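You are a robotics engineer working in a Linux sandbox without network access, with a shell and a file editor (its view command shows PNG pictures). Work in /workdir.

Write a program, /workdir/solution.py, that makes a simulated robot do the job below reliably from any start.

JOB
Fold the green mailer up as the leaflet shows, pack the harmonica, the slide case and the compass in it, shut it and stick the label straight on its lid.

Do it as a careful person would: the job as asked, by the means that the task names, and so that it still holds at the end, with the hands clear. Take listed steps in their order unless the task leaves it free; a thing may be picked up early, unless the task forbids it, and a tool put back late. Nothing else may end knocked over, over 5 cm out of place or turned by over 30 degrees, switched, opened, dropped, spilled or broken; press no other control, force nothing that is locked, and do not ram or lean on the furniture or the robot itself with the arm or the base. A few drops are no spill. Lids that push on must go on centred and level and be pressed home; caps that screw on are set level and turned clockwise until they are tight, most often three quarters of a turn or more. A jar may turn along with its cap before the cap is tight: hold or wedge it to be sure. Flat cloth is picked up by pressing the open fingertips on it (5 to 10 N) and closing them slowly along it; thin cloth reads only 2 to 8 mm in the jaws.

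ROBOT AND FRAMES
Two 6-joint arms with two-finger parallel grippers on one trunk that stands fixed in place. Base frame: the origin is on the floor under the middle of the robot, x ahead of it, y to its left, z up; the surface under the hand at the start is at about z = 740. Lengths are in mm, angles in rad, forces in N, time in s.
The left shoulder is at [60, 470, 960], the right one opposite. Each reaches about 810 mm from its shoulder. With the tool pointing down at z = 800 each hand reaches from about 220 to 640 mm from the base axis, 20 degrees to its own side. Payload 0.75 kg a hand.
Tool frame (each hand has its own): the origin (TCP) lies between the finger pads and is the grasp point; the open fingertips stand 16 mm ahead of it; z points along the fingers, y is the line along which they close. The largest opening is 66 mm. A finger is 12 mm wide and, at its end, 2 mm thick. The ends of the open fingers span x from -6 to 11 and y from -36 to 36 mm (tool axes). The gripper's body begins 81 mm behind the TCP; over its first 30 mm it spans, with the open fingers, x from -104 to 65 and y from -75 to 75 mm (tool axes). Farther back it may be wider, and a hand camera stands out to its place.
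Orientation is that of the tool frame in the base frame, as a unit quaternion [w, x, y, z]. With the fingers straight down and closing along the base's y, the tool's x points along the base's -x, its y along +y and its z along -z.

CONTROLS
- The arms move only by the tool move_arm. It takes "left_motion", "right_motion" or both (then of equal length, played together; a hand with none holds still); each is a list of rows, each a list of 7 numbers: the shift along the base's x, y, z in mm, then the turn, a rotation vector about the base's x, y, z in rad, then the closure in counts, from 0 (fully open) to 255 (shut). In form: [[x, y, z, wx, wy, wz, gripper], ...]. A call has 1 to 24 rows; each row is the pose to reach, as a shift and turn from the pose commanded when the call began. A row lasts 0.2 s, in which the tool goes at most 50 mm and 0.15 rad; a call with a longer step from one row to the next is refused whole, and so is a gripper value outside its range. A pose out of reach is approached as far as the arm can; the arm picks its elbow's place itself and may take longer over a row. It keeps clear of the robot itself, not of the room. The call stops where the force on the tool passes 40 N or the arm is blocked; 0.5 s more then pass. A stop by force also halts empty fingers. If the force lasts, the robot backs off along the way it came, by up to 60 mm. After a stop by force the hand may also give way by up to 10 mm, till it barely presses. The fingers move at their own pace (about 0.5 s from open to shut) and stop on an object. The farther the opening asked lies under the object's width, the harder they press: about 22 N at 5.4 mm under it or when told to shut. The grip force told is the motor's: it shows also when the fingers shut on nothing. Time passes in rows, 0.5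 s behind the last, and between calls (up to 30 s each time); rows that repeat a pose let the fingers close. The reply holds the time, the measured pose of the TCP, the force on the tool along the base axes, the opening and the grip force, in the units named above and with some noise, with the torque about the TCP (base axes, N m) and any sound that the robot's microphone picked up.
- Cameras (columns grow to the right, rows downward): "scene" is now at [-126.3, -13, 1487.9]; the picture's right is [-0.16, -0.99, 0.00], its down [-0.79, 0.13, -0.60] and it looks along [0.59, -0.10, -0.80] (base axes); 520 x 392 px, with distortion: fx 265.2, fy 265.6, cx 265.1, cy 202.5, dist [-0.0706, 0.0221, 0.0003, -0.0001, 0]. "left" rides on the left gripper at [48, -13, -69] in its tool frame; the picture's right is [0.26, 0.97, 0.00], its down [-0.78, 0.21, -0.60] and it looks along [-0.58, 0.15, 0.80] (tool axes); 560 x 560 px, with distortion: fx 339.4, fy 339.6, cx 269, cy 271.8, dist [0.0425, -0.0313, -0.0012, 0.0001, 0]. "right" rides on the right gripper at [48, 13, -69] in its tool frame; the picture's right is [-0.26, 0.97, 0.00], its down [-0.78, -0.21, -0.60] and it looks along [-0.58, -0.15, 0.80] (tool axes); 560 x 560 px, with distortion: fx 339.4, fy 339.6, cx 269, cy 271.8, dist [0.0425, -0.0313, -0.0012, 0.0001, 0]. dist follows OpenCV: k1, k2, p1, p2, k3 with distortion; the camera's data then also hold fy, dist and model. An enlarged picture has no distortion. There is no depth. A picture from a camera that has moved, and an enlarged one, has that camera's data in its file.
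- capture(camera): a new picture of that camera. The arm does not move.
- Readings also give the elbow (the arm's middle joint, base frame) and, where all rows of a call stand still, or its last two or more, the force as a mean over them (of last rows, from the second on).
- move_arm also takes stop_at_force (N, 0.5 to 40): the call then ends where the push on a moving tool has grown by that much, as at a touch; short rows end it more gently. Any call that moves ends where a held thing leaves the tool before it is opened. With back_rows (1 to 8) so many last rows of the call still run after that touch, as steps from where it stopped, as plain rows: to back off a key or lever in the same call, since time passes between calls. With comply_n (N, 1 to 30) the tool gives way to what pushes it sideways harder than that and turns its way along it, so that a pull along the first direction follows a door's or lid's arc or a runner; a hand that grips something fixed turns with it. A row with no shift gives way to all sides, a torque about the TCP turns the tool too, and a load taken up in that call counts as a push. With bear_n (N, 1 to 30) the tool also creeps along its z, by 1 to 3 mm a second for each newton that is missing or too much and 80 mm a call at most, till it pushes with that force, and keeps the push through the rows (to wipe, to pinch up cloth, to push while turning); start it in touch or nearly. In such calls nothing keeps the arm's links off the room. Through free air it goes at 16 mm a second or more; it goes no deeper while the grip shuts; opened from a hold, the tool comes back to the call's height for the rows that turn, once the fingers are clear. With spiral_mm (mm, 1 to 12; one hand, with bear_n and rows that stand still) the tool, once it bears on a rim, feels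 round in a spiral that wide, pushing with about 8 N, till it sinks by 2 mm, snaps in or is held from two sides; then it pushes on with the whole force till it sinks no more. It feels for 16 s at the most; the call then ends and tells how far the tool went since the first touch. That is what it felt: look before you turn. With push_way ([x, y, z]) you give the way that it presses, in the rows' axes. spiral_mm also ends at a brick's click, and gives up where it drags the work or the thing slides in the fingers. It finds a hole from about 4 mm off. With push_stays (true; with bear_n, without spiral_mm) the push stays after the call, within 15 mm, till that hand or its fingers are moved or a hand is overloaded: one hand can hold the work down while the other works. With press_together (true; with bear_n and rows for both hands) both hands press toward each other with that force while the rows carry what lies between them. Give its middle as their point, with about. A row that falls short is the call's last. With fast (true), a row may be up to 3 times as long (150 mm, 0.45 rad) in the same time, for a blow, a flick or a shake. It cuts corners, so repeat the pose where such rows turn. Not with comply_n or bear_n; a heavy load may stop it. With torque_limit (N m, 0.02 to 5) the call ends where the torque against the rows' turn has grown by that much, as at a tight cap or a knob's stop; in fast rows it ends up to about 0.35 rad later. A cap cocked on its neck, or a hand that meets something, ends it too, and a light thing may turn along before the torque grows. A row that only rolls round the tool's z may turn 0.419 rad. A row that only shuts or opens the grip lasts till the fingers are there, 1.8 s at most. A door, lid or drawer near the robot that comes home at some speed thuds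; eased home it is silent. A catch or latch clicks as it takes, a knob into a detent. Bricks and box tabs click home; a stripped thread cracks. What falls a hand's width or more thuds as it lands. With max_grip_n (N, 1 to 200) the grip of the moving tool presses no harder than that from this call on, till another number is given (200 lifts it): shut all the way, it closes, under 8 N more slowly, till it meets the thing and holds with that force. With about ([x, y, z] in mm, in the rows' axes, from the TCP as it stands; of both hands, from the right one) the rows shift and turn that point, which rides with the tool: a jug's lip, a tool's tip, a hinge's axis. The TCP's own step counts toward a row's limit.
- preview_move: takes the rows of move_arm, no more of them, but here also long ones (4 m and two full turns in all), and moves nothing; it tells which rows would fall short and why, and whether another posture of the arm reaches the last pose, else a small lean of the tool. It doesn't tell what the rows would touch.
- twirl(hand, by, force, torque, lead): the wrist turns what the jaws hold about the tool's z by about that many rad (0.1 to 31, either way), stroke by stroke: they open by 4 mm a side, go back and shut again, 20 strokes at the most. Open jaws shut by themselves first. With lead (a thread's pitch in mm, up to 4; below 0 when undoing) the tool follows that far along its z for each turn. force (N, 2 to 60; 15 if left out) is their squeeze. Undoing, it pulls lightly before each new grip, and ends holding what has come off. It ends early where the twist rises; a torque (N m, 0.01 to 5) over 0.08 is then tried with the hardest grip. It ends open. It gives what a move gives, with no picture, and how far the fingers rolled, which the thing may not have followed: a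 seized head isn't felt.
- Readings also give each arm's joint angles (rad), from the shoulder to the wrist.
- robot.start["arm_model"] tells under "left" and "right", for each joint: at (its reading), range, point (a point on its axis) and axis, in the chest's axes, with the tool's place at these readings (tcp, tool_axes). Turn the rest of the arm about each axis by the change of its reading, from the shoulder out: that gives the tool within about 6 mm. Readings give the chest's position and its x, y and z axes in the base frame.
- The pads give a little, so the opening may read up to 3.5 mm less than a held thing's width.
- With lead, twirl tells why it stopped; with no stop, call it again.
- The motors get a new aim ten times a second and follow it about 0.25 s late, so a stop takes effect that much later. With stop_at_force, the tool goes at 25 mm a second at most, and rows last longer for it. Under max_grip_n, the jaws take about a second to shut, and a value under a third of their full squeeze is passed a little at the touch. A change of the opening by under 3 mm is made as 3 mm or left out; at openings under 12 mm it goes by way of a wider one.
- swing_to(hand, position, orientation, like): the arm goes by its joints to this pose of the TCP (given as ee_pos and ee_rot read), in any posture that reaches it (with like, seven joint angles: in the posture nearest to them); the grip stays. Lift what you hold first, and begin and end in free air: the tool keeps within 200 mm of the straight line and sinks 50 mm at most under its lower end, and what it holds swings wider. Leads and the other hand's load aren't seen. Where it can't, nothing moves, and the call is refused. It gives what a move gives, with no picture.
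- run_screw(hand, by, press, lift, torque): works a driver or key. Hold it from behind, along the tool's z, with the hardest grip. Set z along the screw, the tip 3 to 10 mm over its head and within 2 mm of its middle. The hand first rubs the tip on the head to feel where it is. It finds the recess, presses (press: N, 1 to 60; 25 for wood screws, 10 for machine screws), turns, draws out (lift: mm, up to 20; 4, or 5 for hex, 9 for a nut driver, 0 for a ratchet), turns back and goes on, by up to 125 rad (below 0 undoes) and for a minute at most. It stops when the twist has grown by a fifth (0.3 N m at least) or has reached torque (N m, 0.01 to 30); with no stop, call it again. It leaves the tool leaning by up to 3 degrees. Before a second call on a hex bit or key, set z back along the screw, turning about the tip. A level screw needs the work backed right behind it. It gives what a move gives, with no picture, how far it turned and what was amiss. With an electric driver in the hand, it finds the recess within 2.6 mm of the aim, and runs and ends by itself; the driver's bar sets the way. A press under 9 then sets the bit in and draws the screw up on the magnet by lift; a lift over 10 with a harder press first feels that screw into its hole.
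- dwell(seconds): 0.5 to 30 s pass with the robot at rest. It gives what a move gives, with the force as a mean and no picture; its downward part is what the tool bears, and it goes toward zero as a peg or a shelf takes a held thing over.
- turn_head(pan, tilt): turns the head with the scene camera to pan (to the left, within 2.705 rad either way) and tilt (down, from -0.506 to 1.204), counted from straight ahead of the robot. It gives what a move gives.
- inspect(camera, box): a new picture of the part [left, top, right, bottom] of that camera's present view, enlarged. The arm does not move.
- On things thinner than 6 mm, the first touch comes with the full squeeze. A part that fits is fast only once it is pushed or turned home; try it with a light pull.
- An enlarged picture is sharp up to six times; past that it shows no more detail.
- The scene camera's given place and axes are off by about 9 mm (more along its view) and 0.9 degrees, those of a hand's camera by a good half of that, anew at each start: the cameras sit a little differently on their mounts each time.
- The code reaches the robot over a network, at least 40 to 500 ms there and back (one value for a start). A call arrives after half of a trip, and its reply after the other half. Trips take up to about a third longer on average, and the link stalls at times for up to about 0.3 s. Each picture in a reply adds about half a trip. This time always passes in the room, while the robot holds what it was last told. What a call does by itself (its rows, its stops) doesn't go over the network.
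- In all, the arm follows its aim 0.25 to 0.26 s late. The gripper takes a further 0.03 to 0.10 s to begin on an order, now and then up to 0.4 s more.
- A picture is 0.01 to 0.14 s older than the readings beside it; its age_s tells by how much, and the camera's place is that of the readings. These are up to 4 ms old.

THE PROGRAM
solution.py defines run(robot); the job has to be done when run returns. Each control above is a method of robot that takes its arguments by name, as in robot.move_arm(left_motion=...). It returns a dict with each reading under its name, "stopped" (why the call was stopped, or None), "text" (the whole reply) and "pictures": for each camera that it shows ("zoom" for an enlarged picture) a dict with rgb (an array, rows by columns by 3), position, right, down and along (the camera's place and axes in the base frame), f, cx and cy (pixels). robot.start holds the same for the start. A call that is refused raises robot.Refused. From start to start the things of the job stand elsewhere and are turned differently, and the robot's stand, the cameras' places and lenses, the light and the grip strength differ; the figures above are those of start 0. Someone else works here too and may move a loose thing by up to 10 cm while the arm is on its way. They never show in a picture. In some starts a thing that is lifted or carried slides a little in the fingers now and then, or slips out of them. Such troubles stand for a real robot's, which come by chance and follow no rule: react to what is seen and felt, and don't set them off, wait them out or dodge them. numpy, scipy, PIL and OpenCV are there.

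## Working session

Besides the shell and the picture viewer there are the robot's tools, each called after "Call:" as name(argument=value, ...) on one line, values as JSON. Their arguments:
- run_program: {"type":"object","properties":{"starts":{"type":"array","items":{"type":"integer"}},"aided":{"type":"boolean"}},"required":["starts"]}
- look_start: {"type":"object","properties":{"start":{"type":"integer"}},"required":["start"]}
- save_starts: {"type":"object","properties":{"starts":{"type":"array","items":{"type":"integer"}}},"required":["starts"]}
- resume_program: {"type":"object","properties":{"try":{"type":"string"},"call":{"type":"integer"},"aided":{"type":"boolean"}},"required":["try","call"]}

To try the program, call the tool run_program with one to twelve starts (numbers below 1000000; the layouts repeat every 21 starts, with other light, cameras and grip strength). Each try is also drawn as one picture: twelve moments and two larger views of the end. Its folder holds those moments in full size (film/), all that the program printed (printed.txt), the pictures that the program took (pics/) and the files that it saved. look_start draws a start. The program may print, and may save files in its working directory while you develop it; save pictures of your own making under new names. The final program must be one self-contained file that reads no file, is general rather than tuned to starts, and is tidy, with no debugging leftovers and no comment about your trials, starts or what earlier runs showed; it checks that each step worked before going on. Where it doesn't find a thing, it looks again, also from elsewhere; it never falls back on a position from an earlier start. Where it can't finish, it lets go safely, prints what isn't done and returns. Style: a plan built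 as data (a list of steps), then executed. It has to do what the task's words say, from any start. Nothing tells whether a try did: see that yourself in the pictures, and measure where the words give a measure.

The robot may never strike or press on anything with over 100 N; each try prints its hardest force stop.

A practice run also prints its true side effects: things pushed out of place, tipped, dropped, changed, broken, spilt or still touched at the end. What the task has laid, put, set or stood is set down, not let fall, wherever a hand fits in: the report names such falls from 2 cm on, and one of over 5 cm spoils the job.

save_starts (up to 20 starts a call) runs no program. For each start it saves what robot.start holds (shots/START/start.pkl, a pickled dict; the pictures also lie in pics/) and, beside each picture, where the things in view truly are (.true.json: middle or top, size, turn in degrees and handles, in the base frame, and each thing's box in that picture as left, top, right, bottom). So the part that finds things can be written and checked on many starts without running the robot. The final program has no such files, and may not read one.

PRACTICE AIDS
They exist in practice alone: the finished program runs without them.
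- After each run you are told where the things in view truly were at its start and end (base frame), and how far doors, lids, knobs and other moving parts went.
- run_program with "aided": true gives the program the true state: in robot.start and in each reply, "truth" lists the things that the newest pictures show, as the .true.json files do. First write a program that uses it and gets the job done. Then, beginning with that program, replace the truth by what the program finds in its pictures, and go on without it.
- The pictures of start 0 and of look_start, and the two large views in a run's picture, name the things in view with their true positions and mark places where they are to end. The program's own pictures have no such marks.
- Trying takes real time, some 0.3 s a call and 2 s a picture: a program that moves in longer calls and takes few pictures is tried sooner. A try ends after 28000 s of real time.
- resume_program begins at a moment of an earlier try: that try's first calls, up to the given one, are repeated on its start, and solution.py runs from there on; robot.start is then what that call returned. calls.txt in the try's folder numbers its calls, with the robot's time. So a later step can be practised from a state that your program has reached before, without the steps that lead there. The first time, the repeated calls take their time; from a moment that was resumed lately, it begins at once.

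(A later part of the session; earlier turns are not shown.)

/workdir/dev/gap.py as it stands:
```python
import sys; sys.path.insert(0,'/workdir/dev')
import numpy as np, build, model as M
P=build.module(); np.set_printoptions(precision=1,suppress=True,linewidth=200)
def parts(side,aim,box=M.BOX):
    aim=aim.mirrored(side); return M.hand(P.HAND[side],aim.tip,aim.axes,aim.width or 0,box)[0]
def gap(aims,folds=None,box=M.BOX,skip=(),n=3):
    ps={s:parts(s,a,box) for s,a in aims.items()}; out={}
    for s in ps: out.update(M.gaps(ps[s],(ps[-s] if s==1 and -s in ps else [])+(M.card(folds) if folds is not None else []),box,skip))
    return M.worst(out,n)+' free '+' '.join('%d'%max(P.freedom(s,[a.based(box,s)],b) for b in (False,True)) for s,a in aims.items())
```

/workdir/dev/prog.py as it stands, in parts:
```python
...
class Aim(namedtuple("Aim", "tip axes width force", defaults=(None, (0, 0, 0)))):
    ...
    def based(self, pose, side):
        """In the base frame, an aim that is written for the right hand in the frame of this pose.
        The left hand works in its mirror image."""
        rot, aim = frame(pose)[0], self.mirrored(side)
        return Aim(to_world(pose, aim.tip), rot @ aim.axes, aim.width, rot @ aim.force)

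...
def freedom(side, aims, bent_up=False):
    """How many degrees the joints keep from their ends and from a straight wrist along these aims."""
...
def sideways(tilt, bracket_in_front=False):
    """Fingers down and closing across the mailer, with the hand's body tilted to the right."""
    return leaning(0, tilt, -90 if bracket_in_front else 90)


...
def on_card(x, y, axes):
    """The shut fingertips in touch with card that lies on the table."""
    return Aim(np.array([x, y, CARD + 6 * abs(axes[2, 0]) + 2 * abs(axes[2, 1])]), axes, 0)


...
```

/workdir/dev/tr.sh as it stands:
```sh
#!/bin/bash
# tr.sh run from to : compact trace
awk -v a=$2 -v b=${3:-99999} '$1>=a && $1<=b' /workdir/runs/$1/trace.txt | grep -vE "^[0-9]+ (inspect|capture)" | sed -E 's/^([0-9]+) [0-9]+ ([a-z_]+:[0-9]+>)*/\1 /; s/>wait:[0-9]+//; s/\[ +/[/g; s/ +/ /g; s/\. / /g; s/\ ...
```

```bash
cd /workdir && dev/tr.sh 092_start3 130 192 | cut -c1-140; echo; dev/tr.sh 092_start7 224 231 | cut -c1-180; for r in 0 7 11; do grep -E "raise_back:13(9[0-9])" runs/092_start$r/trace.txt | grep '|r' | sed -E 's/^([0-9]+) [0-9]+ /\1 /; s/ +/ /g' | cut -c1-100 | sed -n 1,9p; echo; done
```

```text
130 LOOK 371,-36,-87.6 d[-0.1 -0.3 0.1] F=83/? 
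130 END 2 raise the front wall True 371,-36,-87.6 d[-0.1 -0.3 0.1] F=83/?
130 SNAP 3 raise the back wall
131 LOOK 371,-36,-87.6 d[-0.2 -0.2 0.1] F=83/? 
135 LOOK 371,-36,-87.6 d[-0.1 -0 0.1] F=83/82 lr=0/0+-1 rr=0/0+-1 
136 press_on:1155 |l [1 19 11] e[0.9 -1.1 -0.9] f[-6 -2 2] w0/18 
137 press_on:1156 |l [1 19 5] e[1 -0.8 -0.6] f[12 7 22] w0/18 
138 LOOK 371,-36,-87.6 d[-0.1 -0.1 0 ] F=83/82 lr=0/0+-1 rr=0/0+-1 
141 pry:1266 |r [124 82 11] e[0.5 -0.4 -0.7] f[-1 1 2] w66/0 
142 pry:1267 |r [125 80 3] e[1.2 -1.7 -3.3] f[-2 5 12] w66/0 
143 pry:1268 |r [114 78 3] e[-1.9 -4.5 -3.4] f[16 -7 3] w66/0 
144 pry:1269 |r [88 78 48] e[-2.2 -4.1 -4.6] f[9 -7 4] w66/0 
145 wait:379 |l [-2 18 5] e[-2 -2 -0.8] f[3 1 23] w0/18 |r [86 78 49] e[-4 -4.3 -3.7] f[8 -4 7] w66/0 
146 pry:1271 |r [124 81 33] e[-0.2 -1.1 -0.8] f[-7 9 -3] w66/0 
147 raise_back:1372 |r [142 82 114] e[0.4 -0 -0.9] f[1 -1 -3] w66/0 
148 LOOK 370,-33,-86.7 d[-0.5 -0 -0.1] F=83/82 rbe=31/32 
152 raise_back:1376 |r [129 94 33] e[0.9 -0.5 -0.6] f[3 -6 4] w66/0 
153 raise_back:1378 |r [84 97 28] e[2.7 -0.9 -3.6] f[3 7 -6] w66/0 
154 raise_back:1380 |r [84 48 47] e[-6.1 -8.3 -1 ] f[0 3 2] w47/0 
155 wait:379 |l [1 19 5] e[-2.2 -2.1 -0.8] f[1 1 24] w0/18 |r [84 46 46] e[-5.8 -10 -2.2] f[0 1 2] w46/0 
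156 raise_back:1383 |r [87 98 34] e[13.7 10.8 -1 ] f[14 -8 10] w44/2 
157 raise_back:1384 |r [81 47 43] e[-1.2 -4.1 -2.1] f[2 0 -4] w22/0 
158 raise_back:1386 |r [79 58 46] e[-3.1 -2.2 1.9] f[3 -9 6] w0/19 
159 let_go:1832 |r [76 54 47] e[-6.4 -6.5 2.6] f[1 -13 9] w18/0 
160 let_go:1833 |r [141 62 122] e[1.2 -1.4 -1.7] f[-3 6 -4] w20/0 
161 let_go:1832 |l [6 22 11] e[2.8 0.4 5.1] f[-2 -1 -2] w20/0 
162 let_go:1833 |l [-5 -12 106] e[-1 -1.2 -1.7] f[-3 -1 -4] w20/0 
170 LOOK 376,-26,-84.9 d[4.5 2.1 -1.2] TILT7 F=93/? B=93/? rbe=10/? 
176 LOOK 373,-24,-83.3 d[1.7 4 0.3] TILT7 F=98/82 B=92/7 lr=0/0+-1 rbe=10/63 rr=0/0+-1 
177 press_on:1155 |l [-1 19 11] e[-0.6 -1.4 -0.9] f[-6 -1 2] w0/17 
178 press_on:1156 |l [0 20 5] e[-0.2 0 -0.8] f[6 5 22] w0/17 
179 LOOK 373,-25,-84.1 d[1.4 3.2 -0.5] F=95/82 B=87/7 lr=0/0+-1 rbe=10/63 
183 raise_back:1376 |r [130 94 33] e[1.3 -0.3 -0.8] f[2 -7 3] w66/0 
184 raise_back:1378 |r [81 96 31] e[-0.2 -1.3 -0.2] f[3 5 -4] w66/1 
185 raise_back:1380 |r [91 55 45] e[1.1 -0.6 -2.9] f[2 8 1] w47/3 
186 wait:379 |l [-3 19 5] e[-1.6 -1.2 -0.5] f[2 1 24] w0/17 |r [91 55 45] e[1.2 -1.4 -3.3] f[3 7 1] w47/2 
187 raise_back:1383 |r [75 88 34] e[1.7 1.1 -1.2] f[3 -5 3] w46/0 
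188 raise_back:1384 |r [93 51 30] e[10.5 0.7 -14.6] f[8 3 -5] w23/2 
189 raise_back:1386 |r [89 57 34] e[7.5 -3.3 -10.4] f[-2 8 2] w2/23 stopped in row 3 (left hand): the force on the tool passed its limit at 
192 let_go:1832 |r [90 57 34] e[0.7 0.4 -0.3] f[2 -4 1] w22/0 

224 LOOK 388,-4,-87.5 d[-0 -0.4 0.5] F=84/? B=78/? rbe=5/? rr=0/1+0 
224 END 3 raise the back wall True 388,-4,-87.5 d[-0 -0.4 0.5] F=84/? B=78/? rbe=5/? rr=0/1+0
224 SNAP 4 fold the right ears in
225 LOOK 388,-3,-87.5 d[-0.1 -0.4 0.5] F=84/? B=78/? rbe=5/? rr=0/1+0 
228 LOOK 388,-3,-87.6 d[-0.1 -0.2 0.5] F=84/? B=78/? lr=0/0+-1 rbe=5/1 rr=0/1+-1 
229 press_on:1155 |l [-127 -11 27] e[-1.6 -1 17.6] f[-2 -1 -1] w0/0 |r [128 -14 16] e[2.7 -4 6.9] f[-3 2 -4] w0/23 stopped in row 5 (left hand): the force on the tool passed its li
178 raise_back:1392 |r [85 23 30] e[2.8 2.4 4.4] f[-2 6 16] w3/22 
179 raise_back:1394>wait:379 |l [-457 -93 258] e[-0.3 -2.5 -2.5] f[ 1 1 -1] w0/17 |r [85 22 29] e[3.
180 raise_back:1395 |r [82 61 48] e[-0.1 2.1 4.1] f[ 2 -3 -2] w2/22 
181 raise_back:1396 |r [82 61 49] e[-0.2 2.5 4.9] f[ 0 -1 -1] w30/0 
182 raise_back:1397 |r [158 61 93] e[ 0.9 -1.2 -2. ] f[-1 5 -4] w30/0 

216 raise_back:1392 |r [86 23 31] e[3.5 2. 5.8] f[ 1 4 17] w3/22 
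217 raise_back:1394>wait:379 |l [-437 -96 258] e[-0.5 -1.9 -2.6] f[1 1 0] w0/25 |r [85 21 29] e[3.3 
218 raise_back:1395 |r [82 62 50] e[-0.4 2.8 5.2] f[ 1 -2 -2] w2/18 
219 raise_back:1396 |r [81 62 51] e[-0.7 3.1 6.8] f[ 0 -1 -2] w30/0 
220 raise_back:1397 |r [159 63 96] e[2.8 1. 1.2] f[-3 6 -3] w30/0 

160 raise_back:1392 |r [83 24 30] e[1.3 3.1 5. ] f[-4 7 15] w3/25 
161 raise_back:1394>wait:379 |l [-428 -102 258] e[-0.5 -2. -2.4] f[1 2 0] w0/19 |r [84 22 29] e[2. 0
162 raise_back:1395 |r [81 62 51] e[-1.2 3.5 7. ] f[ 0 -3 -1] w2/25 
163 raise_back:1396 |r [81 63 53] e[-1.2 4.3 9. ] f[ 1 -3 0] w30/0 
164 raise_back:1397 |r [157 62 91] e[ 0.5 0. -4.1] f[-3 6 -4] w30/0 
```

```bash
cd /workdir && sed -n 1,200p dev/model.py | grep -n -E "^def |^BOX|folds" | head -20; cat > /tmp/t3.py <<'E'
import sys; sys.path.insert(0,'/workdir/dev')
from gap import *
print(M.BOX)
for lean in (0,8,15,25):
  for y in (-10,-20):
    a=P.on_card(125,y,P.sideways(lean,True))
    print(lean,y,gap({1:a,-1:a},{'front wall':90,'back wall':90},skip=('outer','table'),n=2),[int(P.freedom(s,[a.based(np.array([x,yy,P.SQUARE]),s)])) for s in (1,) for x in (345,410) for yy in (-110,0,110)])
E
python3 /tmp/t3.py
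```

```text
5:def mir(p,s): return [(s*x,y) for x,y in p]
18:def frames(A):
26:def on(A,k,x,y,dz=0):
39:def boxv(x,y,z): return [(a,b,c) for a in x for b in y for c in z]
40:def octa(c,r): return [np.array(c)+r*np.array(v) for v in boxv((-1,1),(-.5,.5),(-.5,.5))+boxv((-.5,.5),(-1,1),(-.5,.5))+boxv((-.5,.5),(-.5,.5),(-1,1))]
42:def finger(s): return Hull(boxv((-3.5,8.5),(0,2*s),(16,))+boxv((-28,28),(8*s,26*s),(-54,))+boxv((-20,20),(8*s,26*s),(-81,)),5)
46:def toW(box): return rv([0,0,box[2]]),np.array([box[0],box[1],740.])
47:BOX=(365,0,-np.pi/2)
48:def hand(h,p,R,w,box=BOX):
61:def card(A): return [(k,PH[k],R,t) for k,(R,t) in frames(A).items()]
62:def dist(a,b,cut=40):
66:def gaps(parts,others=(),box=BOX,skip=(),cut=40):
76:def worst(g,n=3): return ' '.join('%s=%d'%(k,g[k]) for k in sorted(g,key=g.get)[:n] if g[k]<40)
77:def render(objs,az=-90,el=45,size=(400,330),scale=.85,centre=(0,20,60),title=''):
90:def grid(ims,cols,out='/workdir/pics/a.png'):
92:def ln(az,tilt,yaxis):
(365, 0, -1.5707963267948966)
0 -10 r:f+/ro=0 r:f-/ro=0 free 32 32 [35, 34, 19, 29, 27, 11]
0 -20 r:f+/ro=0 r:f-/ro=0 free 33 33 [34, 34, 20, 30, 28, 13]
8 -10 r:f+/ro=0 l:f-/lo=0 free 35 35 [20, 36, 24, 16, 30, 17]
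8 -20 r:f+/ro=0 l:f-/lo=0 free 35 35 [20, 35, 24, 17, 31, 18]
15 -10 r:f+/ro=0 l:f-/lo=0 free 22 22 [0, 24, 26, 1, 21, 20]
15 -20 r:f+/ro=0 l:f-/lo=0 free 23 23 [0, 24, 27, 1, 21, 21]
25 -10 r:f+/ro=0 l:f-/lo=0 free 26 26 [21, -4, 22, 12, -1, 21]
25 -20 r:f+/ro=0 l:f-/lo=0 free 25 25 [23, -3, 22, 13, -1, 21]
```

```bash
cd /workdir && for r in 0 7 11; do grep -E "raise_back:13(7[68]|8[0-6])|raise_back:13[67][0-9]>pry:1267|rbe=[23]" runs/092_start$r/trace.txt | grep -E '\|r|LOOK' | grep -v wait | sed -E 's/^([0-9]+) [0-9]+ /\1 /; s/ +/ /g' | cut -c1-100 | sed -n 1,10p; echo; done; grep -E "pry:1267|nip_front:13(0[0-9])" runs/092_start*/trace.txt | sed -E 's/ +/ /g' | cut -c10-130 | grep -E "pry|f\[.* (1[5-9]|2[0-9])\]" | head -20
```

```text
155 raise_back:1371>pry:1267 |r [124 81 8] e[ 0.3 -1.4 1.4] f[ 0 0 17] w66/0 
161 LOOK 370,-27,-90.0 d[-1.2 -0.2 -0. ] F=85/84 lfe=0/-5 lr=0/0+-1 rfe=0/-5 rbe=30/30 rr=0/0+-1 
165 raise_back:1376 |r [130 94 33] e[ 1.6 -0.1 -0.1] f[ 2 -5 3] w66/0 
166 raise_back:1378 |r [82 96 32] e[ 0.3 -1.7 0.9] f[ 2 5 -4] w66/0 
167 raise_back:1380 |r [91 55 46] e[ 0.9 -0.7 -1.9] f[5 7 0] w47/3 
169 raise_back:1383 |r [79 94 40] e[5.3 6.9 5.3] f[10 -7 15] w46/0 
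170 raise_back:1384 |r [84 50 40] e[ 2.1 -0.3 -5. ] f[ 1 2 -6] w23/2 
171 raise_back:1386 |r [85 58 41] e[ 3.3 -2. -3.7] f[ 6 -9 3] w2/22 

183 raise_back:1371>pry:1267 |r [125 78 7] e[ 1.2 -3.8 0.7] f[ 3 -4 17] w66/1 
192 raise_back:1371>pry:1267 |r [123 80 7] e[-0.3 -2.1 0.8] f[ 3 -5 12] w66/0 
198 LOOK 387,-4,-88.2 d[-0.5 0.2 -0.2] F=84/83 rbe=34/35 
202 raise_back:1376 |r [131 94 33] e[ 2.1 -0.7 -0.9] f[ 2 -5 4] w66/0 
204 raise_back:1378 |r [81 97 32] e[-0.6 -0.2 0.8] f[ 2 6 -6] w66/1 
205 raise_back:1380 |r [92 54 44] e[ 2.1 -1.9 -3.9] f[4 7 0] w46/4 
207 raise_back:1383 |r [80 95 39] e[6.2 8.1 4.1] f[10 -6 14] w44/0 
208 raise_back:1384 |r [84 51 41] e[ 2.3 0.4 -4.1] f[ 0 4 -6] w22/2 
209 raise_back:1386 |r [83 62 45] e[1.4 1.4 0.9] f[ 3 -5 3] w2/21 

137 raise_back:1371>pry:1267 |r [124 81 5] e[ 0.9 -1. -1.1] f[-2 2 13] w65/0 
143 LOOK 388,4,-89.0 d[ 0.5 -0. 0.1] F=84/83 lr=0/0+-1 rbe=28/28 rr=0/0+-1 
147 raise_back:1376 |r [128 95 32] e[-0.5 0.2 -1.5] f[ 3 -5 4] w66/0 
148 raise_back:1378 |r [82 97 30] e[ 0.6 -0.8 -1.2] f[ 1 8 -6] w66/0 
149 raise_back:1380 |r [93 54 43] e[ 3. -1.6 -5. ] f[6 5 1] w47/4 
151 raise_back:1383 |r [76 91 36] e[2.8 3.7 1.3] f[ 6 -7 8] w45/0 
152 raise_back:1384 |r [84 52 40] e[ 2.5 1.2 -4.8] f[ 2 3 -6] w22/2 
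153 raise_back:1386 |r [83 62 45] e[1.4 1.8 0.5] f[ 3 -6 3] w2/25 

start0/trace.txt:155 251 raise_back:1371>pry:1267 |r [124 81 8] e[ 0.3 -1.4 1.4] f[ 0 0 17] w66/0 
start0/trace.txt:296 605 crease_side:1499>pry:1267 |r [196 -2 8] e[-0.4 -1.9 1.5] f[ 0 -2 16] w66/0 
start11/trace.txt:91 119 raise_front:1322>nip_front:1309 |r [ 46 -86 2] e[ 1.3 -0.1 -0.9] f[-9 6 21] w65/0 
start11/trace.txt:137 230 raise_back:1371>pry:1267 |r [124 81 5] e[ 0.9 -1. -1.1] f[-2 2 13] w65/0 
start11/trace.txt:244 539 crease_side:1499>pry:1267 |r [197 -1 5] e[ 1.3 -0.7 -0.9] f[0 0 8] w66/0 
start3/trace.txt:96 136 raise_front:1322>nip_front:1309 |r [ 47 -88 0] e[ 2.2 -2.2 -2.6] f[-4 4 24] w66/0 
start3/trace.txt:142 250 raise_back:1371>pry:1267 |r [125 80 3] e[ 1.2 -1.7 -3.3] f[-2 5 12] w66/0 
start7/trace.txt:122 133 raise_front:1322>nip_front:1309 |r [ 46 -86 2] e[ 0.8 -0.4 -0.2] f[-3 3 25] w66/0 
start7/trace.txt:183 251 raise_back:1371>pry:1267 |r [125 78 7] e[ 1.2 -3.8 0.7] f[ 3 -4 17] w66/1 
start7/trace.txt:192 270 raise_back:1371>pry:1267 |r [123 80 7] e[-0.3 -2.1 0.8] f[ 3 -5 12] w66/0 
```

```bash
cd /workdir; ls; ls src dev; wc -l src/*
```

```text
dev
pics
runs
shots
solution.py
src
start0
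dev:
__pycache__
blank.py
body.py
build.py
ca.py
cal.pkl
cal1.py
cal2.py
cb.py
cc.py
cd.py
core.py
data.py
dry.py
ed.py
fb.py
gap.py
geo.py
harness.py
kin.py
lg.py
logs.py
model.py
opt.py
plot.py
prog.py
rect.py
rig.py
sheet.py
steps.py
sv1.py
sv2.py
t1.py
t2.py
t3.py
t4.py
t5.py
t6.py
t7.py
td.py
te.py
tf.py
tj.py
top.py
tr.sh
tv.py
tv2.py
zooms.pkl

src:
00_head.py
10_mailer.py
20_arms.py
30_vision.py
35_calibration.py
40_things.py
50_job.py
55_survey.py
60_handling.py
65_walls.py
70_sides.py
75_packing.py
80_lid.py
85_label.py
90_plan.py
   90 src/00_head.py
  102 src/10_mailer.py
  357 src/20_arms.py
  149 src/30_vision.py
   94 src/35_calibration.py
  139 src/40_things.py
  140 src/50_job.py
   54 src/55_survey.py
  124 src/60_handling.py
  201 src/65_walls.py
  101 src/70_sides.py
   94 src/75_packing.py
   72 src/80_lid.py
  100 src/85_label.py
   63 src/90_plan.py
 1880 total
```

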